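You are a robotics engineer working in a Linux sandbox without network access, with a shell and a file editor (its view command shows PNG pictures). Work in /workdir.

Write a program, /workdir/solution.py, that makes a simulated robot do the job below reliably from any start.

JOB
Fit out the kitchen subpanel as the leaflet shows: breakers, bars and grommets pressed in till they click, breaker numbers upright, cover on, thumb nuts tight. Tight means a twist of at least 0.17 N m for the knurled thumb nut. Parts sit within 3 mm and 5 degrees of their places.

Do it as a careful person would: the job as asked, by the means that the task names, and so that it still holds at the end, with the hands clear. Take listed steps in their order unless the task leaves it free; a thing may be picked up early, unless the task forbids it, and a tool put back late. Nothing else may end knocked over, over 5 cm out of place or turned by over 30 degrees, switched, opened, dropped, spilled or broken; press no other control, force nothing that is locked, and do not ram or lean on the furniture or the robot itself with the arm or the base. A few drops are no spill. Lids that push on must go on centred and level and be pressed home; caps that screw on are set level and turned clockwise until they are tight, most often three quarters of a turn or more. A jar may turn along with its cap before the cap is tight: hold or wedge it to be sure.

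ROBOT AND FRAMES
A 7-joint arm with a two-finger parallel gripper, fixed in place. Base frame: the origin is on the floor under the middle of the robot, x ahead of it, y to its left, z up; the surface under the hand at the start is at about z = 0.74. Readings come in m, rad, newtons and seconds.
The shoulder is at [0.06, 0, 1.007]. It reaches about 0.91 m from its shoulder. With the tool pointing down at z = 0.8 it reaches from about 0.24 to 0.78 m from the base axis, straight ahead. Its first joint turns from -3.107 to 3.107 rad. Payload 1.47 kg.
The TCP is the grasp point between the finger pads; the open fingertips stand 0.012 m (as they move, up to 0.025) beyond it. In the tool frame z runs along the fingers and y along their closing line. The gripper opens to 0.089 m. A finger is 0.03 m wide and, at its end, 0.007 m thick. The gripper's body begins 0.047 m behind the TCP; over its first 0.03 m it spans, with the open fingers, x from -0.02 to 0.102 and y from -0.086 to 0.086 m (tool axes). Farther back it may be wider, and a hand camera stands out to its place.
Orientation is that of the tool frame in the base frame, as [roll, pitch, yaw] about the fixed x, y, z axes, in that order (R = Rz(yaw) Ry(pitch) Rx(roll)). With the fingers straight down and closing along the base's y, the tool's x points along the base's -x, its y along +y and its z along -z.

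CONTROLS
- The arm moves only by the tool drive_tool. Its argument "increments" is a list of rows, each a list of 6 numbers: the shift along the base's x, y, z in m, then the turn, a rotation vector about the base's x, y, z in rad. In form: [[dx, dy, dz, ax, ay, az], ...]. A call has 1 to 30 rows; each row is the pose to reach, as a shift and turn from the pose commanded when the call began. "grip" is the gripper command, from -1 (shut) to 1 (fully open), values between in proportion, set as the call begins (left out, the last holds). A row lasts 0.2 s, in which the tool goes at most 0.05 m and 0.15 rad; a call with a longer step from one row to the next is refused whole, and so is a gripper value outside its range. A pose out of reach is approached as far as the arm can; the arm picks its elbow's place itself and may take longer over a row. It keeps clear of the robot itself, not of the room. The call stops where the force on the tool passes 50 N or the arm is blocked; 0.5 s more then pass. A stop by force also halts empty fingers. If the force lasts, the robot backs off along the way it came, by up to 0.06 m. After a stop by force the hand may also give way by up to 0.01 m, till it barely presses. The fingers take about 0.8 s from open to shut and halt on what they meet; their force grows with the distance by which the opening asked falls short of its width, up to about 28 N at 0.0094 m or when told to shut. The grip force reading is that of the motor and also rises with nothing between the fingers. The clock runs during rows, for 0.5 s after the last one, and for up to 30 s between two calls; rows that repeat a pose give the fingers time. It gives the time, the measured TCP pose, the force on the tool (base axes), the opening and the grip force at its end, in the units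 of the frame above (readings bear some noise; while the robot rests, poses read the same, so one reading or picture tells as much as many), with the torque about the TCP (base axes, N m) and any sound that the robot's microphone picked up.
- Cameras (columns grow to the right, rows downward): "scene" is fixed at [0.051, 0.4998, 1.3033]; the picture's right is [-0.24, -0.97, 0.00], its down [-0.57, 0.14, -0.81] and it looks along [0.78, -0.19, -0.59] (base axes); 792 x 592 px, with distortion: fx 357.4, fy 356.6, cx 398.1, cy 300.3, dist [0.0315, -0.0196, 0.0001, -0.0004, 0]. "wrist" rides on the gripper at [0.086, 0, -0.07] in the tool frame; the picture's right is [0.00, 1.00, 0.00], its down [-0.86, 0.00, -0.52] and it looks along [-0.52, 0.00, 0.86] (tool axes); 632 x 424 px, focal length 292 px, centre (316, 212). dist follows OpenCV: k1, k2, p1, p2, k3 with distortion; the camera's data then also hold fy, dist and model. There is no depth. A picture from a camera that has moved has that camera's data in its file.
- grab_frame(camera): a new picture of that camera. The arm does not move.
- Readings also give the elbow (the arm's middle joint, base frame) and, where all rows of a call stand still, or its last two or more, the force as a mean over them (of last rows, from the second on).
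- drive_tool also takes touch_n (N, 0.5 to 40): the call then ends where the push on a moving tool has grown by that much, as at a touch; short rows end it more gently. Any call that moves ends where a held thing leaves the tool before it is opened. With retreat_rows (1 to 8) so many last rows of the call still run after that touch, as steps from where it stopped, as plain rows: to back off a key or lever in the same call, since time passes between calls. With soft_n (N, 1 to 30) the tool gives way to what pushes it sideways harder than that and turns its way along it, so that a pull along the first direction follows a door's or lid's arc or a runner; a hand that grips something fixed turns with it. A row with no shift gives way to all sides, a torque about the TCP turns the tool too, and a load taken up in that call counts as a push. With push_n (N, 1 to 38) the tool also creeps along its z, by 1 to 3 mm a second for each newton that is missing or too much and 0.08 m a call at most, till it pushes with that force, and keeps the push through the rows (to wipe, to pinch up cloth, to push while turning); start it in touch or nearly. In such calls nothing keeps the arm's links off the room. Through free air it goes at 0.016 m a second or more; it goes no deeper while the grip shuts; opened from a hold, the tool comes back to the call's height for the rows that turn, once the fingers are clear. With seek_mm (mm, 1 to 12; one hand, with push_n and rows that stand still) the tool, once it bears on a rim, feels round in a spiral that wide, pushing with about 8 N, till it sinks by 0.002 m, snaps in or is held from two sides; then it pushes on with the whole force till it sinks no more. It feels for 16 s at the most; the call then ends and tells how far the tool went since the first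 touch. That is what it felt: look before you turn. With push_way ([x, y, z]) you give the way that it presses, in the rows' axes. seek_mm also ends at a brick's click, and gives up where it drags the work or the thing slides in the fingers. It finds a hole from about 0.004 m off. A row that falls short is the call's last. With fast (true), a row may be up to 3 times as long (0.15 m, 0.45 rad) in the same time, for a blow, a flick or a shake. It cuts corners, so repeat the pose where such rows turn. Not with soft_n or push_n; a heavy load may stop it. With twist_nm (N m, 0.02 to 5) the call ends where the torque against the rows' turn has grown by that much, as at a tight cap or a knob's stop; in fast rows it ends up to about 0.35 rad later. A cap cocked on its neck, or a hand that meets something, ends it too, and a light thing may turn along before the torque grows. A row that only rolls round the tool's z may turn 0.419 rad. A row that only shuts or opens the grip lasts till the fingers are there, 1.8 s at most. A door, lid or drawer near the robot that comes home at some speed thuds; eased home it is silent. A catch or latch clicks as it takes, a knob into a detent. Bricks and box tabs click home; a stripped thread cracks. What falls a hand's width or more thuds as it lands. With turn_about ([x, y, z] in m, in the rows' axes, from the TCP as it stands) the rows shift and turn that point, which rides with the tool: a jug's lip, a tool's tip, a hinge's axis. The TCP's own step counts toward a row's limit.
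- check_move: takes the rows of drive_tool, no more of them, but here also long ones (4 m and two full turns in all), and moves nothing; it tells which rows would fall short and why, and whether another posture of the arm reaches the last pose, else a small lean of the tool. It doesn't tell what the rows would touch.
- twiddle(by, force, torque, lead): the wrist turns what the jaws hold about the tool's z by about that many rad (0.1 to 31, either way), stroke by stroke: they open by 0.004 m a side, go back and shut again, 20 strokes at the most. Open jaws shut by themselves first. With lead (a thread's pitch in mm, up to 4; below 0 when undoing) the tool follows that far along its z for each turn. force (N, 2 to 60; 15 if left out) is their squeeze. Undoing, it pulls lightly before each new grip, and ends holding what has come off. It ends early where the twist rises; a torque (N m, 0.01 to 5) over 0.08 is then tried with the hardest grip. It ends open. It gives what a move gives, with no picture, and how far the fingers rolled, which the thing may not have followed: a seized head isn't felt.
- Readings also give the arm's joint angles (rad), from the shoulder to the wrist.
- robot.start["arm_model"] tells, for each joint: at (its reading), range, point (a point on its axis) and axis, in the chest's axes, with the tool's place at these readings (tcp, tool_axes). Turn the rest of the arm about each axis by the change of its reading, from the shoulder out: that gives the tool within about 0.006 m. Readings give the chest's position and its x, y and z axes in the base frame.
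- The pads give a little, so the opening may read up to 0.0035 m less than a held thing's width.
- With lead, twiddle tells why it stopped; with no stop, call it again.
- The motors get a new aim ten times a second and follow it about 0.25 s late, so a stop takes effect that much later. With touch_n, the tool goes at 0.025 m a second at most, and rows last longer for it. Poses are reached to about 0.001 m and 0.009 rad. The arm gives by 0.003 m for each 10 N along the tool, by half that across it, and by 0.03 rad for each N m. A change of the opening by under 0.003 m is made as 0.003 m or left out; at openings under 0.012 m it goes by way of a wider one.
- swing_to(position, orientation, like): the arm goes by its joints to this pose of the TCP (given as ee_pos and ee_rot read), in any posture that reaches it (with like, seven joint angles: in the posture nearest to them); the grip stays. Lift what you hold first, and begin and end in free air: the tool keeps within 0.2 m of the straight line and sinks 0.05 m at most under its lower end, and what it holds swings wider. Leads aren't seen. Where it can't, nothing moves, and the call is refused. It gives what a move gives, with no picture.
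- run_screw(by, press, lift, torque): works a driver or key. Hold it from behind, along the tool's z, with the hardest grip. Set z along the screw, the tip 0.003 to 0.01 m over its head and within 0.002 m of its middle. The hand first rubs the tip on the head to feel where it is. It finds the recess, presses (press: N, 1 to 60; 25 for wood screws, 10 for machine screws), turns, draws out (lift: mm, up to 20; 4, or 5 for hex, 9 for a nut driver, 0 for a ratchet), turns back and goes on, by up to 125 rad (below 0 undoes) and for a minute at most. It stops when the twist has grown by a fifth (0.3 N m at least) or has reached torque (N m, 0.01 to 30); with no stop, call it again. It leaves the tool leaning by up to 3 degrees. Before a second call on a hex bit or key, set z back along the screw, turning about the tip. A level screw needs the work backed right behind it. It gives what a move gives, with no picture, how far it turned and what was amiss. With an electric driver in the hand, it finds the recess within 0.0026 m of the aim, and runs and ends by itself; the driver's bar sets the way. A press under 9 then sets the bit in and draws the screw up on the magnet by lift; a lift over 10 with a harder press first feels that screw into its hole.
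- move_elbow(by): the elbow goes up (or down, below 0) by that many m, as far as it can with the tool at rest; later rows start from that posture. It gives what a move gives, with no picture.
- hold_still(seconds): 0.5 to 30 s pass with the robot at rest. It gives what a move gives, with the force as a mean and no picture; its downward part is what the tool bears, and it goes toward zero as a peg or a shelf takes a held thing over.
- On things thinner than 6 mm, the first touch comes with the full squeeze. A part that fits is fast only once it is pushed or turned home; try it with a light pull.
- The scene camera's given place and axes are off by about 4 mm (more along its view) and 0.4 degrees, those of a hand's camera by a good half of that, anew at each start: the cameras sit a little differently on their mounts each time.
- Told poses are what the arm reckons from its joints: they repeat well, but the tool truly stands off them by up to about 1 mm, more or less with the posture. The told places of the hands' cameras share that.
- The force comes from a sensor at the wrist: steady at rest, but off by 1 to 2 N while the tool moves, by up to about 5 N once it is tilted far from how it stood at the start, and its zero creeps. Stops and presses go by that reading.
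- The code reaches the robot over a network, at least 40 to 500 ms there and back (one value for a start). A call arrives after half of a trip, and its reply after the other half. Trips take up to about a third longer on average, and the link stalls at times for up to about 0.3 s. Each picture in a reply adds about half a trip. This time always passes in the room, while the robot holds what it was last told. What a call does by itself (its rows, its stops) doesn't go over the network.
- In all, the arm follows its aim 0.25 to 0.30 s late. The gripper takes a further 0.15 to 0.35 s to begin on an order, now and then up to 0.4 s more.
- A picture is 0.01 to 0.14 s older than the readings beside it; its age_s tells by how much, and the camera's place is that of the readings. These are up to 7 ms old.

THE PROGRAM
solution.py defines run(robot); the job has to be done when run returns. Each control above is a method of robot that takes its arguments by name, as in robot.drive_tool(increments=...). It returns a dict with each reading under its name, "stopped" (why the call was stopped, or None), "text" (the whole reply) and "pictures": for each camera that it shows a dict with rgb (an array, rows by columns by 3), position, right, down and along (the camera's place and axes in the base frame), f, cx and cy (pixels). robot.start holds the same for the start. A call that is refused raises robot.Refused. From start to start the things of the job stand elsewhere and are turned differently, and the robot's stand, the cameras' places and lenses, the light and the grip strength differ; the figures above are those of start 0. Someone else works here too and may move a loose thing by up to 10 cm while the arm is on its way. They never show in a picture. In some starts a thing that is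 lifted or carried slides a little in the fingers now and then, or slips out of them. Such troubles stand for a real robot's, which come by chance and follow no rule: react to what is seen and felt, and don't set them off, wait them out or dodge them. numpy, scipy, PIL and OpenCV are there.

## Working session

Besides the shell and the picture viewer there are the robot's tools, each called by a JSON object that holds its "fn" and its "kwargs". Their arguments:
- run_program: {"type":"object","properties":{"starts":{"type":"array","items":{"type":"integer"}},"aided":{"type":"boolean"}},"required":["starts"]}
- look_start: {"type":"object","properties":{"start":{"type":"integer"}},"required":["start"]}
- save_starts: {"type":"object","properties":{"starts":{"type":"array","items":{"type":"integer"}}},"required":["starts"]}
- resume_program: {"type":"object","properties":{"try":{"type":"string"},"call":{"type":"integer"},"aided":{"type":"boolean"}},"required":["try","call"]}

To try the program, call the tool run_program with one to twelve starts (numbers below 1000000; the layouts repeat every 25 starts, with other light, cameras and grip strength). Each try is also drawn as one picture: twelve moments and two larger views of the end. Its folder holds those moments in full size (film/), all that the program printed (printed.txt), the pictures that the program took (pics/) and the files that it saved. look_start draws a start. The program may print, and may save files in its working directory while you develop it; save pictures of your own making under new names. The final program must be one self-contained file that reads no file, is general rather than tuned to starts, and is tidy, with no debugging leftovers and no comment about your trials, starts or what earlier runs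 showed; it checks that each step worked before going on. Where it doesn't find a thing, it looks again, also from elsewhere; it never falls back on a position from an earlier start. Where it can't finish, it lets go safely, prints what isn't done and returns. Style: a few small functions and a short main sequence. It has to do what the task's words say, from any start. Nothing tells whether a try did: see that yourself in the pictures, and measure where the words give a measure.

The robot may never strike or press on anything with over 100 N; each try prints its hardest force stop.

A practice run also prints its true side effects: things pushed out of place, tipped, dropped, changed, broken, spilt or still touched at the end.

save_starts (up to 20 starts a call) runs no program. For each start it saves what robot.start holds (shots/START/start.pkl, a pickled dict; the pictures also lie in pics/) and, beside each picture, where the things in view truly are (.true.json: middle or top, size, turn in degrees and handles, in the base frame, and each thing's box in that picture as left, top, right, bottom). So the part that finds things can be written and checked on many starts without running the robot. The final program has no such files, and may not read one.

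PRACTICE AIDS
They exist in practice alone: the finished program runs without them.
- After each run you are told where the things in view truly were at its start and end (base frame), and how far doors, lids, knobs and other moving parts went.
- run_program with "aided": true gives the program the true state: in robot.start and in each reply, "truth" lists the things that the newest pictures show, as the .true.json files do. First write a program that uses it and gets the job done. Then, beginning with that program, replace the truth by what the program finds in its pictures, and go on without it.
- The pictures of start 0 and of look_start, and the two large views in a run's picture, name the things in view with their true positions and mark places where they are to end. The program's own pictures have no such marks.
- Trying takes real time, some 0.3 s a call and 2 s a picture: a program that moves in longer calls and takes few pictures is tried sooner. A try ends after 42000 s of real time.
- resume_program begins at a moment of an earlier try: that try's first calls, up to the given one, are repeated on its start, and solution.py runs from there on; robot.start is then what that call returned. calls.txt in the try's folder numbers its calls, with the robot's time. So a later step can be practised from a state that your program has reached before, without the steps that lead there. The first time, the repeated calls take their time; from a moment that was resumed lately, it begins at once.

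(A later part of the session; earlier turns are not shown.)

```bash
cd /workdir && sed -n 1,330p solution.py
```

```text
"""Fits out the kitchen subpanel: breakers, bars, grommets, cover and thumb nuts.

Every thing is a few coloured blocks. The wrist camera finds it by those colours and fixes its
pose by the blocks' edges; grips and paths are tested against the same blocks.
Poses are 4 x 4 matrices. Shapes are written in mm; all else is in m, rad and N.
"""
import contextlib
import itertools
from dataclasses import dataclass

import cv2
import numpy as np
from scipy.ndimage import map_coordinates
from scipy.optimize import least_squares
from scipy.spatial.transform import Rotation

MM = 0.001
TABLE = 0.74
WIDEST = 0.089
X, Y, Z = np.eye(3)
CORNERS = np.array(list(itertools.product((0, 1), repeat=3)))
WOOD, DARK, PALE, GREY, RED, BLUE, YELLOW, GREEN, ANY, SHINY = range(10)


class Trouble(Exception):
    """A step did not work."""


class Refusal(Trouble):
    """The robot would not make a move."""


# ---------------------------------------------------------------- poses

def pose(position=(0, 0, 0), turn=(0, 0, 0)):
    """Pose from a position and a rotation vector or matrix."""
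    result = np.eye(4)
    result[:3, :3] = turn if np.ndim(turn) == 2 else Rotation.from_rotvec(turn).as_matrix()
    result[:3, 3] = position
    return result


def apply(frame, points):
    return points @ np.swapaxes(frame[..., :3, :3], -1, -2) + frame[..., None, :3, 3]


def inverse(frame):
    return np.linalg.inv(frame)


def moved(frame, shift=(0, 0, 0), turn=(0, 0, 0)):
    """The frame shifted, and turned about its own origin, in base axes."""
    return pose(frame[:3, 3] + shift, Rotation.from_rotvec(turn).as_matrix() @ frame[:3, :3])


def offset(start, goal):
    """Shift and rotation vector that take start to goal."""
    turn = Rotation.from_matrix(goal[:3, :3] @ start[:3, :3].T).as_rotvec()
    return np.r_[goal[:3, 3] - start[:3, 3], turn]


def upward(frame):
    """The frame's axes that point more or less up, the steepest first."""
    return [np.eye(3)[k] * np.sign(frame[2, k]) for k in np.argsort(-np.abs(frame[2, :3])) if abs(frame[2, k]) > 0.5]


def norm(vectors):
    return np.linalg.norm(vectors, axis=-1)


def grid(*axes):
    return np.stack(np.meshgrid(*axes, indexing="ij"), -1).reshape(-1, len(axes))


# ---------------------------------------------------------------- shapes

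class Shape:
    """Blocks (x0, x1, y0, y1, z0, z1, colour), of which the first `sharp` have visible edges,
    and rings (x, y, z, axis, radius). The origin is the middle of the underside. `rests` are the
    axes that may point up, `fold` is how often it repeats in a turn about z, `key` its main colour."""

    def __init__(self, blocks, rings=(), sharp=None, spacing=3, rests=(Z,), odd=(), fold=1, key=GREY):
        self.rests, self.odd, self.key = rests, odd, key
        self.twins = np.array([pose(turn=Z * 2 * np.pi * k / fold) for k in range(fold)])
        blocks = np.array(blocks, float)
        self.blocks = np.sort(blocks[:, :6].reshape(-1, 3, 2)).transpose(0, 2, 1) * MM
        self.centres, self.halves = self.blocks.mean(1), np.diff(self.blocks, axis=1)[:, 0] / 2
        self.colours = blocks[:, 6].astype(int)
        self.corners = self.blocks[:, :1] + CORNERS * np.diff(self.blocks, axis=1)
        self.bounds = np.array([self.blocks.min((0, 1)), self.blocks.max((0, 1))])
        self.middle = self.bounds.mean(0)
        self.size = norm(self.bounds[1] - self.bounds[0])
        edges = []
        for corners in self.corners[:sharp]:
            for a, b in itertools.combinations(corners, 2):
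                count = int(norm(b - a) / (spacing * MM))
                if np.count_nonzero(b - a) == 1:
                    edges += [(a + (b - a) * (i + 0.5) / count, b - a) for i in range(count)]
        self.straight = len(edges)
        for *centre, axis, radius in rings:
            u, v = np.roll(np.eye(3), -axis, 0)[1:] * radius * MM
            for a in np.linspace(0, 2 * np.pi, int(8 + 2.5 * radius), endpoint=False):
                edges.append((np.array(centre) * MM + u * np.cos(a) + v * np.sin(a),
                              v * np.cos(a) - u * np.sin(a)))
        self.edges, self.tangents = np.array(edges).reshape(-1, 2, 3).transpose(1, 0, 2)

    def resting(self, up, place, yaw):
        """Pose on a level surface, with the direction `up` upward and the middle over `place`."""
        side = np.cross(np.eye(3)[np.abs(up).argmin()], up)
        frame = pose(turn=Z * yaw) @ pose(turn=np.array([side, np.cross(up, side), up * norm(side)]) / norm(side))
        frame[:3, 3] = place - frame[:3, :3] @ self.middle
        frame[2, 3] = place[2] - (self.corners @ up).min()
        return frame

    def directions(self):
        """Directions all round it, about 18 degrees apart, but none that its symmetry repeats."""
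        for slope in np.linspace(0, np.pi, 11):
            count = max(1, round(20 * np.sin(slope) / len(self.twins)))
            for bearing in np.arange(count) * 2 * np.pi / len(self.twins) / count:
                yield np.r_[np.sin(slope) * np.array([np.cos(bearing), np.sin(bearing)]), np.cos(slope)]


def breaker_shape(colour, half):
    toggle = 5 if half < 20 else half - 1.7
    return Shape([(-half, half, -37.2, 37.2, 0, 38, DARK), (-half, half, -22.2, 22.2, 38, 53, colour),
                  (0.7 - half, half - 0.7, -21, -3, 53, 53.2, PALE), (-toggle, toggle, 10, 17, 53, 62, DARK),
                  (2.7 - half, half - 2.7, 1, 20, 53, 53.1, DARK)],
                 [(x, y, z, 0, 2) for x in (-half, half) for y, z in ((28, 28), (-28, 10))], sharp=4,
                 rests=(Z, X, -X), odd=(Y, -Y), key=colour)


def bar_shape(colour, metal):
    screws = range(-25, 26, 10)
    return Shape([(-35, 35, -7, 7, 0, 20, colour), (-33, 33, -5, 5, 20, 29, metal)]
                 + [(x - 2.6, x + 2.6, -2.6, 2.6, 29, 30, PALE) for x in screws],
                 [(x, *ring) for x in screws for ring in ((-5, 24.5, 1, 2), (5, 24.5, 1, 2), (0, 30, 2, 3))],
                 sharp=2, spacing=2, rests=(Z, Y), odd=(-Z,), fold=2, key=colour)


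def panel_shape():
    blocks = [(x - 6.2, x + 6.2, -0.2, 50.2, 22, 22.1, WOOD) for x in range(-70, 71, 28)]
    blocks += [(-115, 115, 87, 90, 12, 61.8, GREY), (-115, 115, -90, -87, 12, 38, GREY),
               (-44, 44, -90, -87, 38, 61.8, GREY), (-115, 115, -90, 90, 12, 15, GREY),
               (-85.5, 85.5, -16, 66, 15, 22, DARK)]
    for s in (-1, 1):
        colour = GREEN if s > 0 else GREY
        blocks += [(s * 112, s * 115, -90, 90, 12, 61.8, GREY), (s * 66, s * 115, -90, -87, 38, 61.8, GREY),
                   (s * 83.3, s * 85.5, -16, 66, 22, 30, DARK), (-85.5, 85.5, 25 + s * 39, 25 + s * 41, 22, 30, DARK)]
        for k in (-1, 1):
            blocks += [(s * 9.8, s * 86.2, k * 8.2 - 50, k * 10.2 - 50, 15, 22, colour),
                       (s * 48 + k * 36.2, s * 48 + k * 38.2, -60.2, -39.8, 15, 22, colour)]
    sharp = len(blocks)
    blocks += [(x - 0.8, x + 0.8, -14, 64, 22, 30, DARK) for x in (-28, 0, 28, 56)]
    blocks += [(x - r, x + r, -45 - r, -45 + r, 15, z, GREY) for x in (-102, 102) for r, z in ((5.5, 62), (2, 76))]
    blocks += [(-140, 140, -106, 106, 0, 12, WOOD)]
    return Shape(blocks, [(x, -45, 76.6, 2, 2.3) for x in (-102, 102)], sharp, spacing=6)


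PANEL = panel_shape()
GROMMET = Shape([(-15, 15, -8.2, -2.7, 0, 28, DARK), (-15, 15, 2.7, 8.2, 0, 28, DARK),
                 (-9.8, 9.8, -2.7, 2.7, 4, 28, DARK)],
                [(0, y, 15.7, 1, r) for y in (-8.4, 8.4) for r in (6, 9)], spacing=1.5,
                rests=(Y, Z, -Z, X), fold=2)
NUT = Shape([(-x, x, -y, y, 5.2, 16, SHINY) for x, y in ((13, 3.4), (11.5, 6.7), (6.7, 11.5), (3.4, 13))]
            + [(-6.3, 6.3, -6.3, 6.3, 0, 5.2, SHINY), (-2.2, 2.2, -2.2, 2.2, -0.1, 16.1, DARK)],
            [(0, 0, z, 2, r) for z, r in ((16, 3.15), (16, 3.2), (16, 13.5), (5.1, 13.5), (0, 9), (0, 4.1))],
            sharp=0, rests=(Z, -Z), odd=(X,), fold=12)
COVER = Shape([(-118, 118, -93, 0.8, 0, 2, GREY), (-118, 118, 49.2, 93, 0, 2, GREY),
               (-118, -84, 0.8, 49.2, 0, 2, GREY), (84, 118, 0.8, 49.2, 0, 2, GREY),
               (-84.2, 84.2, 56, 72, 2, 2.1, PALE), (-24.6, 24.6, -31.7, -20.3, 2, 23.5, DARK)],
              [(x, -45, 2, 2, 4.1) for x in (-102, 102)], spacing=4)
LEAFLET = Shape([(-210, 210, 0, 1, 0, 282, GREY)]
                + [(-208, 208, y, y + 60, 0, z, ANY) for y, z in ((1, 280), (61, 210), (121, 140))],
                sharp=1, spacing=8)
RAILS = Shape([(185, 201, -136, 26, 0, 12, WOOD), (375, 391, -136, 26, 0, 12, WOOD), (200, 376, -66, -44, 0, 6, WOOD)],
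              sharp=0)  # the cover's rest, in the panel's frame
LINK = Shape([(-45, 45, -45, 45, -45, 45, ANY)], sharp=0)

# Zones to keep out of, in the panel's frame: the kits on either side, the room that the leaflet
# may take till it has been seen, and the layer in which loose things lie.
NEIGHBOURS = Shape([(475, 1200, -125, 35, 0, 45, ANY), (555, 1200, -140, 170, 0, 45, ANY),
                    (615, 1200, -140, 170, 0, 200, ANY), (555, 1200, 165, 450, 0, 285, ANY),
                    (-555, -1200, 40, 450, 0, 130, ANY)], sharp=0)
BEHIND_PANEL = Shape([(-300, 300, 140, 450, 0, 180, ANY), (-300, 300, 200, 450, 180, 280, ANY)], sharp=0)
BENCH_TOP = Shape([(-2000, 2000, -2000, 2000, -500, 0, ANY)], sharp=0)
LOW_LAYER = Shape([(-2000, 2000, -2000, 2000, -500, 58, ANY)], sharp=0)


@dataclass(eq=False)
class Part:
    """`seat` is its place in the panel. To fit it, the fingers close across its y, `width` apart,
    with their tips at `tips`; it meets the rim of its place `entry` over the seat and is inside
    under `depth`. To move it about they take one of the blocks `handles`. A part is `astray` if it
    does not lie flat on the bench, and `lodged` if it has fallen into its own place."""
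    name: str
    shape: Shape
    seat: tuple
    tips: tuple
    width: float
    handles: list
    entry: float
    depth: float
    frame: np.ndarray = None
    lost: bool = True
    astray: bool = False
    lodged: bool = False
    fitted: bool = False

    def __post_init__(self):
        self.seat, self.tips = pose(np.array(self.seat) * MM), np.array(self.tips) * MM
        self.width, self.entry, self.depth = self.width * MM, self.entry * MM, self.depth * MM
        self.handles = np.reshape(self.handles, (-1, 3, 2)).transpose(0, 2, 1) * MM

    @property
    def middle(self):
        return apply(self.frame, self.shape.middle[None])[0]


def parts_in_order():
    """What the leaflet shows, step by step. The panel's x is to the right, its y to the back."""
    breakers = [Part(f"{name} breaker", breaker_shape(colour, half - 0.3), (x, 25, 22), (0, 0, 41), 45,
                     [(-half, half, -37.5, 37.5, 0, 38), (-half, half, -22.5, 7.5, 0, 53.2),
                      (-half, half, -22.5, 22.5, 38, 53)], 10, 4)
                for name, colour, half, x in (("grey", GREY, 26, -56), ("left red", RED, 12, -14),
                                              ("blue", BLUE, 12, 14), ("right red", RED, 12, 42),
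                                              ("yellow", YELLOW, 12, 70))]
    bars = [Part(f"{name} bar", bar_shape(colour, metal), (x, -50, 15), (0, 0, 12), 14,
                 [(-35, 35, -7, 7, 0, 20), (-33, 33, -5, 5, 0, 30)], 9, 5.5)
            for name, colour, metal, x in (("white", PALE, GREY, -48), ("green", GREEN, YELLOW, 48))]
    sides = (("left", -1), ("right", 1))
    grommets = [Part(f"{name} grommet", GROMMET, (55 * s, -88.5, 34), (0, 0, 12), 16.4,
                     [(-15, 15, -8.2, 8.2, 0, 28)], 24, 8) for name, s in sides]
    cover = Part("cover", COVER, (0, 0, 62), (0, -26, 6), 12, [], 15, 4)
    nuts = [Part(f"{name} nut", NUT, (102 * s, -45, 64), (0, 0, 4), 27, [(-13.5, 13.5, -13.5, 13.5, 0, 16)], 13, 11)
            for name, s in sides]
    return breakers + bars + grommets + [cover] + nuts


# ---------------------------------------------------------------- seeing

FAR = 1e3


def reach_of_tips(opening):
    """How far the fingertips stand beyond the TCP."""
    return np.sqrt(0.055 ** 2 - (opening / 2 - 0.009) ** 2) - 0.0299


def hand_shape(opening):
    tip, pad = reach_of_tips(opening) / MM, opening / 2 / MM
    steps = ((7, 0, 20, 15), (12, 20, 36, 15), (24, 36, 48, 17), (42, 48, 78, 17))
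    blocks = [(-x, x, s * pad, s * (pad + y), tip - a, tip - b, DARK) for s in (-1, 1) for y, a, b, x in steps]
    blocks += [(-24, 24, -55, 55, -47, -100, PALE), (-38, 38, -50, 50, -100, -150, PALE),
               (-53, -30, -38, 38, -78, -120, DARK), (75, 103, -22, 22, -62, -85, DARK),
               (85, 114, -22, 22, -78, -100, DARK), (-45, 45, -45, 45, -150, -290, PALE)]
    return Shape(blocks, sharp=0)


def cast(shape, frame, eye, rays):
    """Multiples of the rays at which they meet the shape, and a code for the face met."""
    eye, rays = apply(inverse(frame), eye[None]), (rays @ frame[:3, :3] + 1e-12).T.copy()
    a, b = (shape.blocks - eye).transpose(1, 2, 0)[..., None] / rays[:, None]
    enter = np.minimum(a, b)
    depth = enter.max(0)
    depth[(depth > np.maximum(a, b).min(0)) | (depth < 0)] = FAR
    block, each = depth.argmin(0), np.arange(depth.shape[1])
    return depth[block, each], 3 * shape.colours[block] + enter[:, block, each].argmax(0)


def ramp(values, low, high):
    return np.clip((values - low) / (high - low), 0, 1)


def tones(rgb):
    """Lightness, redness and blueness of each pixel, and of the well lit wood among them."""
    log = np.log(cv2.GaussianBlur(rgb, (0, 0), 0.7) + 12)
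    light, red, blue = channels = np.array([log[..., 1], log[..., 0] - log[..., 1], log[..., 2] - log[..., 1]])
    wood = (red > 0.03) & (red < 0.33) & (blue < -0.15) & (blue > -0.6) & (light > 4.2)
    if wood.sum() < 500:
        wood = light >= np.median(light)
    return channels, np.median(channels[:, wood & (light >= np.median(light[wood]))], axis=1)


def colour_maps(rgb, tint):
    """For each colour class, how well each pixel fits it (-1 to 1), with the wood's tint as a reference."""
    channels, wood = tones(rgb)
    light, red, blue = channels - np.r_[wood[0], wood[1:] if tint is None else tint][:, None, None]
    maps = np.zeros(rgb.shape[:2] + (8,), np.float32)
    maps[..., RED] = ramp(red - 0.3 * np.maximum(-blue, 0), 0.3, 0.5) * ramp(blue, -0.2, 0)
    maps[..., BLUE] = ramp(blue - red, 0.65, 1)
    maps[..., YELLOW] = ramp(-blue, 0.08, 0.26) * ramp(red, 0.28, 0.18)
    maps[..., GREEN] = ramp(-red, 0.2, 0.38) * ramp(blue, 0.25, 0.1)
    plain = 1 - maps.max(2)
    maps[..., GREY] = plain * np.maximum(ramp(blue - red, 0.12, 0.28), ramp(-light, 1.15, 1.45))
    maps[..., DARK] = maps[..., GREY] * ramp(-light, 0.15, 0.5)
    maps[..., PALE] = maps[..., GREY] * ramp(-light, 0.85, 0.45)
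    maps[..., WOOD] = plain - maps[..., GREY]
    return 2 * maps - 1


class View:
    """A picture, with the blocks of the hand left out of it."""

    def __init__(self, picture, mount, hand=None, tint=None):
        self.rgb = picture["rgb"].astype(np.float32)
        axes = np.column_stack([picture[k] for k in ("right", "down", "along")])
        self.told = pose(picture["position"], Rotation.from_matrix(axes).as_matrix())
        self.focal, self.centre = picture["f"], np.array([picture["cx"], picture["cy"]]) - 0.5
        self.mount(mount)
        self.free = np.ones(self.rgb.shape[:2], np.float32)
        if hand:
            for corners in hand[0].corners[:8]:
                outline = cv2.convexHull(self.project(apply(hand[1], corners)).astype(np.int32))
                cv2.fillConvexPoly(self.free, outline, 0)
            self.free = cv2.erode(self.free, np.ones((7, 7)))
        self.maps, self.compared = colour_maps(self.rgb, tint) * self.free[..., None], False

    def compare(self, earlier, height):
        """Counts as background, like the wood, all that an earlier view from the same place showed too."""
        rows, columns = self.free.shape
        points = self.onto(self.eye + self.rays(grid(range(rows), range(columns))[:, ::-1]), height)
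        pixels = earlier.project(points).reshape(rows, columns, 2)
        now, then = (np.log(cv2.GaussianBlur(rgb, (0, 0), 0.8) + 25) for rgb in (self.rgb, sample(earlier.rgb, pixels)))
        then += np.median(now - then, (0, 1))
        change = np.maximum(now - cv2.dilate(then, np.ones((3, 3))), cv2.erode(then, np.ones((3, 3))) - now).max(2)
        new = 2 * ramp(cv2.dilate(cv2.medianBlur(change, 3), np.ones((3, 3))), 0.08, 0.24) - 1
        background = np.maximum(self.maps[..., WOOD], -new)
        self.maps = np.minimum(self.maps, 0.5 + 0.5 * new[..., None])
        self.maps[..., WOOD] = background
        self.maps *= (self.free * sample(earlier.free, pixels))[..., None]
```

```bash
cd /workdir && sed -n 330,700p solution.py
```

```text
        self.maps *= (self.free * sample(earlier.free, pixels))[..., None]
        self.compared = True

    def mount(self, correction):
        self.camera = self.told @ correction
        self.eye = self.camera[:3, 3]

    def project(self, points):
        local = (points - self.eye) @ self.camera[:3, :3]
        pixels = local[..., :2] / np.maximum(local[..., 2:], 0.005) * self.focal + self.centre
        return np.clip(pixels, -3000, 3000)

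    def rays(self, pixels):
        return np.c_[(pixels - self.centre) / self.focal, np.ones(len(pixels))] @ self.camera[:3, :3].T

    def onto(self, points, height):
        """Where the lines of sight through the points meet a level plane."""
        rays = points - self.eye
        return self.eye + rays * (height - self.eye[2]) / np.minimum(rays[..., 2:], -0.01)

    def depths(self, points, others):
        """Multiples of the lines of sight to the points at which those first meet one of the others."""
        rays, result = points - self.eye, np.full(len(points), FAR)
        for shape, frame in others:
            aside = norm(np.cross(rays, apply(frame, shape.middle[None]) - self.eye)) / norm(rays)
            near = np.flatnonzero(aside < shape.size / 2)
            result[near] = np.minimum(result[near], cast(shape, frame, self.eye, rays[near])[0])
        return result

    def shown(self, points, others):
        """Which of the points are in the picture and not hidden."""
        free = map_coordinates(self.free, self.project(points).T[::-1], order=0) > 0
        return free & (self.depths(points, others) > 0.99)

    def colours(self, points, others):
        """The colour maps at a grid of points; zero where those are hidden, or the wood behind them is."""
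        pixels = self.project(points)
        maps = np.dstack([sample(self.maps[..., :4], pixels), sample(self.maps[..., 4:], pixels)])
        depths = self.depths(points.reshape(-1, 3), others).reshape(points.shape[:2])
        maps[..., WOOD] *= (depths == FAR) | self.compared
        return maps * (depths > 0.99)[..., None]


def sample(image, pixels):
    return cv2.remap(image, np.float32(pixels), None, cv2.INTER_LINEAR)


def stencil(view, shape, frame, centre, cells, step):
    """Weights of the colours that the thing, with bare wood round it, would show from above.
    A shiny face is grey if it looks up, and else mirrors whatever is near."""
    axis = (np.arange(cells) - cells // 2) * step
    depth, faces = cast(shape, frame, view.eye, centre + grid(axis, axis, [0]) - view.eye)
    lit = (faces // 3 == SHINY) & (np.abs(frame[2, faces % 3]) > 0.7)
    labels = np.where(depth < FAR, np.where(lit, GREY, faces // 3), 255).reshape(cells, cells)
    near = cv2.dilate(np.uint8(labels < 255), np.ones((5, 5))) > 0
    weights = np.float32(labels[..., None] == np.arange(8))
    weights[..., WOOD] += near & (labels == 255)
    weights /= np.sqrt(weights.sum((0, 1)) + 30)
    return weights / weights.sum()


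def match(view, shape, frames, radius, others):
    """Slides each pose over the picture by up to radius: (score, pose), the best first."""
    step = max(shape.size / 45, 1.3 * MM)
    corners = np.array([apply(frame, shape.corners) for frame in frames]).reshape(-1, 3)
    centre = (corners.min(0) + corners.max(0)) / 2
    span = min(np.abs(view.onto(corners, centre[2]) - centre).max(), 1.5 * shape.size)
    cells, slack = 2 * int(span / step) + 7, int(radius / step)
    axis = np.arange(-(cells // 2) - slack, cells // 2 + slack + 1) * step
    maps = view.colours(centre + grid(axis, axis, [0]).reshape(len(axis), -1, 3), others)
    colours = sorted({WOOD, shape.key, *shape.colours} - {ANY, SHINY})
    maps, found = np.ascontiguousarray(maps[..., colours]), []
    for frame in frames:
        weights = np.ascontiguousarray(stencil(view, shape, frame, centre, cells, step)[..., colours])
        _, score, _, (j, i) = cv2.minMaxLoc(cv2.matchTemplate(maps, weights, cv2.TM_CCORR))
        found.append((score, moved(frame, np.array([i - slack, j - slack, 0]) * step)))
    return sorted(found, key=lambda item: -item[0])


def visible_edges(view, shape, frame, others):
    """Points on the edges that should show, their pixels and the edges' normals in the picture."""
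    points = apply(frame, shape.edges)
    pixels = view.project(points)
    along = view.project(apply(frame, shape.edges + 0.01 * shape.tangents)) - pixels
    normals = along[:, ::-1] * [-1, 1] / (norm(along)[:, None] + 1e-9)
    depth = (points - view.eye) @ view.camera[:3, 2]
    (a, face_a), (b, face_b) = (cast(shape, frame, view.eye, view.rays(pixels + s * normals)) for s in (-0.3, 0.3))
    differ = (face_a != face_b) | (np.abs(a - b) > 4 * MM)
    differ[shape.straight:] = True
    keep = differ & (np.minimum(a, b) > depth - 1.2 * MM) & view.shown(points, others)
    keep &= (np.abs(pixels - view.centre) < view.centre - 4).all(1)
    return points[keep], pixels[keep], normals[keep]


def contrast(view, pixels, normals, radius):
    """Steps across each edge, in pixels, and the picture's gradient and relative contrast there."""
    steps = np.arange(-radius - 0.5, radius + 0.6, 0.25)
    line = pixels[:, None] + steps[:, None] * normals[:, None]
    along = normals[:, None, ::-1] * [-1, 1]
    values = sum(cv2.remap(view.rgb, np.float32(line + s * along), None, cv2.INTER_CUBIC,
                           borderMode=cv2.BORDER_REPLICATE) for s in (-1.2, 0, 1.2)) / 3
    slope = norm(values[:, 4:] - values[:, :-4])
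    strength = slope / (values[:, 2:-2].mean(2) + 40)
    return steps[2:-2], slope, strength ** 2 / (strength ** 2 + 0.09 ** 2)


def edge_rates(view, points, normals, pivot):
    """Pixels by which each edge moves along its normal with a shift, and a turn about the pivot."""
    local = (points - view.eye) @ view.camera[:3, :3]
    rates = np.c_[normals, -(normals * local[:, :2]).sum(1) / local[:, 2]] * view.focal / local[:, 2:]
    rates = rates @ view.camera[:3, :3].T
    return np.c_[rates, np.cross(points - pivot, rates)]


def edge_errors(view, pixels, normals, radius):
    """Distance to the nearest clear edge in the picture, and a weight for it."""
    steps, slope, strength = contrast(view, pixels, normals, radius + 0.5)
    peaks = (slope[:, 1:-1] > slope[:, :-2]) & (slope[:, 1:-1] >= slope[:, 2:])
    merit = peaks * strength[:, 1:-1] / (1 + (2 * steps[1:-1] / radius) ** 2)
    each, k = np.arange(len(pixels)), merit.argmax(1) + 1
    before, at, after = slope[each, k - 1], slope[each, k], slope[each, k + 1]
    errors = steps[k] + np.clip(0.125 * (after - before) / np.maximum(2 * at - before - after, 1e-6), -0.2, 0.2)
    return errors, merit.max(1)


def coarse_fit(strength, rates):
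    """The change of pose that brings the most edges onto strong contrast, by ever narrower random search."""
    random, gone, width = np.random.default_rng(0), np.zeros(rates.shape[1]), strength.shape[1]
    for spread in (1.2, 0.6, 0.3, 0.12):
        blur = cv2.GaussianBlur(np.float32(strength), (0, 1), max(0.047 * width * spread, 0.15))
        trials = gone + spread * random.normal(size=(700, len(gone)))
        trials[0] = gone
        index = np.clip(np.rint(4 * trials @ rates.T + width // 2), 0, width - 1).astype(int)
        gone = trials[np.argmax(blur[np.arange(len(rates)), index].mean(1) - 0.004 * (trials ** 2).sum(1))]
    return gone


def fit(views, shape, frame, freedom, others=()):
    """Lays the shape's edges on the pictures'. The columns of freedom are the shifts and turns
    (about its middle) by which the pose may be off. Gives the share of edges met, and the pose."""
    centred = pose(shape.middle)
    start, result = frame @ centred, frame
    for stage in range(5):
        seen = [(view, *visible_edges(view, shape, result, others)) for view in views]
        seen = [(view, points, marks) for view, points, *marks in seen if len(points) >= 12]
        if not seen:
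            return 0, frame
        pivot = (result @ centred)[:3, 3]
        rates = np.vstack([edge_rates(view, points, marks[1], pivot) for view, points, marks in seen]) @ freedom
        if stage == 0:
            radius = int(np.clip(2.5 * np.percentile(norm(rates), 80), 2, 40))
            gone = coarse_fit(np.vstack([contrast(view, *marks, radius)[2] for view, _, marks in seen]), rates)
        else:
            radius = 2.5 if stage < 3 else 1.5
            errors, weights = np.hstack([edge_errors(view, *marks, radius) for view, _, marks in seen])
            weighted = rates.T * weights
            gone = gone + np.linalg.solve(weighted @ rates + np.eye(len(gone)), weighted @ errors - gone)
        change = freedom @ gone
        result = moved(start, change[:3], change[3:]) @ inverse(centred)
    return (weights.sum() + 6) / (len(weights) + 20), result


def best_of(found):
    return max(found, key=lambda item: item[0], default=(0, None))


def sliding(shift=3 * MM, turn=0.1):
    """Freedom of a thing that rests on a level surface."""
    return np.diag([shift, shift, 0.3 * MM, 0.001, 0.001, turn])


def floating(shift, turn):
    """Freedom of a thing that may be off in any way."""
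    return np.diag([shift] * 3 + [turn] * 3)


def calibrate(views, panel):
    """The panel's pose and the camera's seat on its mount that fit all the views together."""
    marks = []
    for view in views:
        _, own = fit([view], PANEL, panel, np.diag([3 * MM, 3 * MM, 2 * MM, 0.003, 0.003, 0.012]))
        points, pixels, normals = visible_edges(view, PANEL, own, ())
        if len(points) < 100:
            continue
        errors, weights = edge_errors(view, pixels, normals, 1.5)
        marks.append((view, apply(inverse(own), points), pixels + errors[:, None] * normals,
                      normals * weights[:, None]))
    spread = np.array([10 * MM, 10 * MM, 2 * MM, 0.001, 0.001, 0.05] + [2 * MM] * 3 + [0.004] * 3)

    def residuals(scaled):
        shift, turn, *seat = (scaled * spread).reshape(4, 3)
        misses = [scaled]
        for view, points, pixels, normals in marks:
            view.mount(pose(*seat))
            misses.append(((view.project(apply(moved(panel, shift, turn), points)) - pixels) * normals).sum(1))
        return np.concatenate(misses)

    shift, turn, *seat = (least_squares(residuals, np.zeros(12), loss="soft_l1", f_scale=0.4).x * spread).reshape(4, 3)
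    return moved(panel, shift, turn), pose(*seat)


def blobs(view, shape, panel, others):
    """(strength, place) of the patches round the panel that have about the shape's size, and its colour
    or, in a compared view, are new. Those seen from straight above count most."""
    step = 4 * MM
    points = apply(panel, grid(np.arange(-150, 125) * step, np.arange(-62, 112) * step, [10 * MM])).reshape(275, -1, 3)
    patch = -view.colours(points, ())[..., WOOD] if view.compared else view.colours(points, others)[..., shape.key]
    patch, width = np.maximum(patch, 0), min(shape.size / 6, 0.03) / step
    blob = cv2.GaussianBlur(patch, (0, 0), width) - cv2.GaussianBlur(patch, (0, 0), 2.5 * width)
    peaks = (blob == cv2.dilate(blob, np.ones((9, 9)))) & (blob > 0.04)
    rays = points[peaks] - view.eye
    places = view.eye + rays * np.minimum(view.depths(points[peaks], others), 1)[:, None]
    return zip(-blob[peaks] * rays[:, 2] / norm(rays), places)


def distinct(found, count):
    """The poses of the first so many (score, pose) pairs that are turned clearly unlike each other."""
    frames = []
    for score, frame in found:
        if len(frames) < count and score > max(0.1, found[0][0] - 0.15):
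            frames += [frame] * all(np.trace(frame[:3, :3].T @ other[:3, :3]) < 2.76 for other in frames)
    return frames


def confirm(views, shape, frame, others, freedom=sliding()):
    """Refines a pose, and scores it by both edges and colours. A part cannot be just where its like lies."""
    edges, frame = fit(views, shape, frame, freedom, others)
    if any(other is shape and norm((taken - frame) @ np.r_[shape.middle, 1]) < 10 * MM for other, taken in others):
        return 0, frame
    edges += 0.14 * (shape is NUT and frame[2, 2] < -0.7)  # the rim of the hub is too faint to count in full
    return (edges + np.mean([match(view, shape, [frame], 0, others)[0][0] for view in views])) / 2, frame


def outlined(view, shape, frame, others):
    """How clearly the wood ends at the outline of a flat shape."""
    _, pixels, normals = visible_edges(view, shape, frame, others)
    outward = normals * np.sign(((pixels - pixels.mean(0)) * normals).sum(1))[:, None]
    return sum(np.sign(k) * map_coordinates(view.maps[..., WOOD], (pixels + k * outward).T[::-1], order=1).sum()
               for k in (-4, -2.5, -1, 1, 2.5, 4)) / (len(pixels) + 1)


def recognise_leaflet(view, panel, others):
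    """The best (score, pose) for the leaflet. It goes by where the wood ends, as printed lines look like edges."""
    frames = [panel @ pose(0.19 * Y, Z * yaw) @ pose(turn=-0.37 * X) for yaw in np.radians(np.arange(-16, 17, 2))]
    frames = [fit([view], LEAFLET, frame, sliding(6 * MM, 0.02), others)[1]
              for _, frame in match(view, LEAFLET, frames, 0.1, others)]
    frames = [frame @ pose(shift * MM * X) for frame in frames for shift in range(-30, 31, 2)]
    return best_of((outlined(view, LEAFLET, frame, others), frame) for frame in frames)


def recognise(view, shape, place, radius, others):
    """The best (score, pose) for the shape at rest on the level of the place, within radius of it."""
    yaws = np.radians(np.arange(0, 360, 12))
    best = (0, None)
    for rests, doubt in ((shape.rests, 0), (shape.odd, 0.1)):
        frames = [shape.resting(up, place, yaw) for up in rests
                  for yaw in (yaws[:len(yaws) // len(shape.twins)] if up[2] else yaws)]
        for frame in distinct(match(view, shape, frames, radius, others), 12) if frames and best[0] < 0.6 else ():
            score, frame = confirm([view], shape, frame, others)
            overlap = -clearance(shape, frame[None], others).min()
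            best = best_of([best, (score - doubt - 20 * max(overlap - 4 * MM, 0), frame)])
    return best


def settled(view, shape, frame, solids):
    """The pose moved along the line of sight till the shape bears on one of the solids."""
    sight = apply(frame, shape.middle[None])[0] - view.eye
    line = np.array([moved(frame, sight / norm(sight) * depth) for depth in np.arange(-40, 40) * 2 * MM])
    sunk = np.maximum(-clearance(shape, line, solids).min(0), 0)
    return line[max(np.argmax(sunk > 3 * MM) - 2, 0)]


def guesses_astray(view, shape, place, others, solids):
    """Poses in which the shape may lie anyhow near the place."""
    frames = [shape.resting(up, place, yaw) for up in shape.directions() for yaw in np.radians(np.arange(0, 360, 15))]
    found = match(view, shape, frames, 0.35 * shape.size, others)
    return [settled(view, shape, frame, solids) for frame in distinct(found, 50)]


def guesses_aslant(view, shape, solids):
    """Poses in which a large flat shape may lie in the middle of the view, face up and a little aslant."""
    found = []
    for height in (0.02, 0.05, 0.08):
        place = view.onto(view.eye + view.camera[:3, 2], TABLE + height)
        frames = [shape.resting(Z, place, yaw) for yaw in np.radians(np.arange(0, 360, 6))]
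        found += match(view, shape, frames, 0.15, ())
    flat = best_of(found)[1]
    frames = [moved(flat, turn=slope * pose(turn=Z * bearing)[:3, 0]) @ pose(turn=Z * yaw)
              for slope, bearing, yaw in grid([0.1, 0.2, 0.3, 0.4], np.arange(12) * np.pi / 6, [-0.1, 0, 0.1])]
    found = [match(view, shape, [settled(view, shape, frame, solids)], 0.03, ())[0] for frame in [flat] + frames]
    return [frame for _, frame in sorted(found, key=lambda item: -item[0])[:20]]


def recognise_astray(views, shape, guesses, others, solids):
    """The best (score, pose) that grows from the guesses and neither floats over the solids nor sinks into them."""
    found = [(0, frame) for frame in guesses]
    for count, freedom in ((52, floating(3 * MM, 0.12)), (12, floating(2 * MM, 0.08)), (4, floating(MM, 0.03))):
        found = [confirm(views, shape, frame, others, freedom) for _, frame in found[:count]]
        gaps = [abs(clearance(shape, frame[None], solids).min()) for _, frame in found]
        found = [(score - 15 * max(gap - 1.5 * MM, 0), frame) for (score, frame), gap in zip(found, gaps)]
        found.sort(key=lambda item: -item[0])
    return best_of(found)


def glimpse_panel(view):
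    """(score, rough pose) of the panel, known from afar by its six copper strips."""
    def detail(image):
        return np.float32(image) - cv2.GaussianBlur(np.float32(image), (0, 0), 4)

    step = 3 * MM
    points = grid(np.arange(-100, 300) * step, np.arange(-266, 266) * step, [TABLE + 22 * MM]).reshape(400, -1, 3)
    red, _, blue = cv2.split(sample(view.rgb, view.project(points)))
    warmth = np.clip(detail((red - blue) / (red + blue + 20)), -0.12, 0.12)
    found = []
    for yaw in np.radians(np.arange(-90, 90, 3)):
        x, y, _ = apply(pose(turn=-Z * yaw), grid(*[np.arange(-35, 36) * 3] * 2, [0])).T.reshape(3, 71, 71)
        strips = detail((abs(x % 28 - 14) < 6) & (abs(x) < 84) & (abs(y) < 25))
        _, score, _, (j, i) = cv2.minMaxLoc(cv2.matchTemplate(warmth, strips, cv2.TM_CCORR))
        frame = pose(points[i + 35, j + 35], Z * yaw)
        if frame[:2, 1] @ frame[:2, 3] < 0:
            frame = moved(frame, turn=Z * np.pi)
        found.append((score / (strips ** 2).sum(), frame @ pose(np.array([0, -25, -22]) * MM)))
    return best_of(found)


# ---------------------------------------------------------------- moving

MAST = np.array([-0.115, 0.157])  # the upright on the robot's own stand, which the arm keeps away from


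def clearance(shape, frames, others):
    """The gap, up to 30 mm, between each of the others and the shape at each of the frames."""
    gaps = np.full((len(others), len(frames)), 30 * MM)
    for row, (other, frame) in zip(gaps, others):
        local = inverse(frame) @ frames
        apart = apply(local, shape.centres)[:, :, None] - other.centres
        outside = norm(np.maximum(np.abs(apart) - other.halves, 0))
        n, a, b = np.nonzero(outside < norm(shape.halves)[:, None] + 30 * MM)
        own = np.swapaxes(local[n, :3, :3], 1, 2)
        crossed = np.cross(own[:, :, None], np.eye(3) + 1e-6).reshape(-1, 9, 3)
        axes = np.hstack([own, own * 0 + np.eye(3), crossed / norm(crossed)[..., None]])
        gap = (np.abs(axes @ apart[n, a, b, :, None]) - np.abs(axes) @ other.halves[b, :, None]
               - np.abs(axes @ local[n, :3, :3]) @ shape.halves[a, :, None])
        np.minimum.at(row, n, gap.max((1, 2)))
    return gaps


class Arm:
    """The robot's kinematics and controls. `tool`, `joints`, `opening` and `holding` are its newest
    readings, `aim` is the pose commanded and `sounds` what it has heard."""

    def __init__(self, robot):
        self.robot, self.sounds, model = robot, "", robot.start["arm_model"]
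        self.note(robot.start)
        self.zero, self.home, self.aim = np.array(model["at"]), self.tool, self.tool
        self.random = np.random.default_rng(0)
        self.limits = np.array(model["range"]) + [0.2, -0.2]
        self.limits[0] = -1.8, 1.8
        self.points = np.add(model["point"], robot.start["chest position"])
        self.axes = model["axis"] / norm(model["axis"])[:, None]
        self.twists = np.zeros((7, 4, 4))
        self.twists[:, :3, :3] = np.cross(np.eye(3), self.axes[:, None])
        self.twists[:, :3, 3] = np.cross(self.points, self.axes)

    def note(self, reply):
        self.tool = pose(reply["ee_pos"], Rotation.from_euler("xyz", reply["ee_rot"]).as_matrix())
        self.joints, self.opening = np.array(reply["joint angles"]), reply["width"]
        self.holding = self.opening > 5 * MM and reply["finger_force"] > 8
        self.sounds += "".join(line for line in reply["text"].splitlines() if line.startswith("heard"))
        return reply
```

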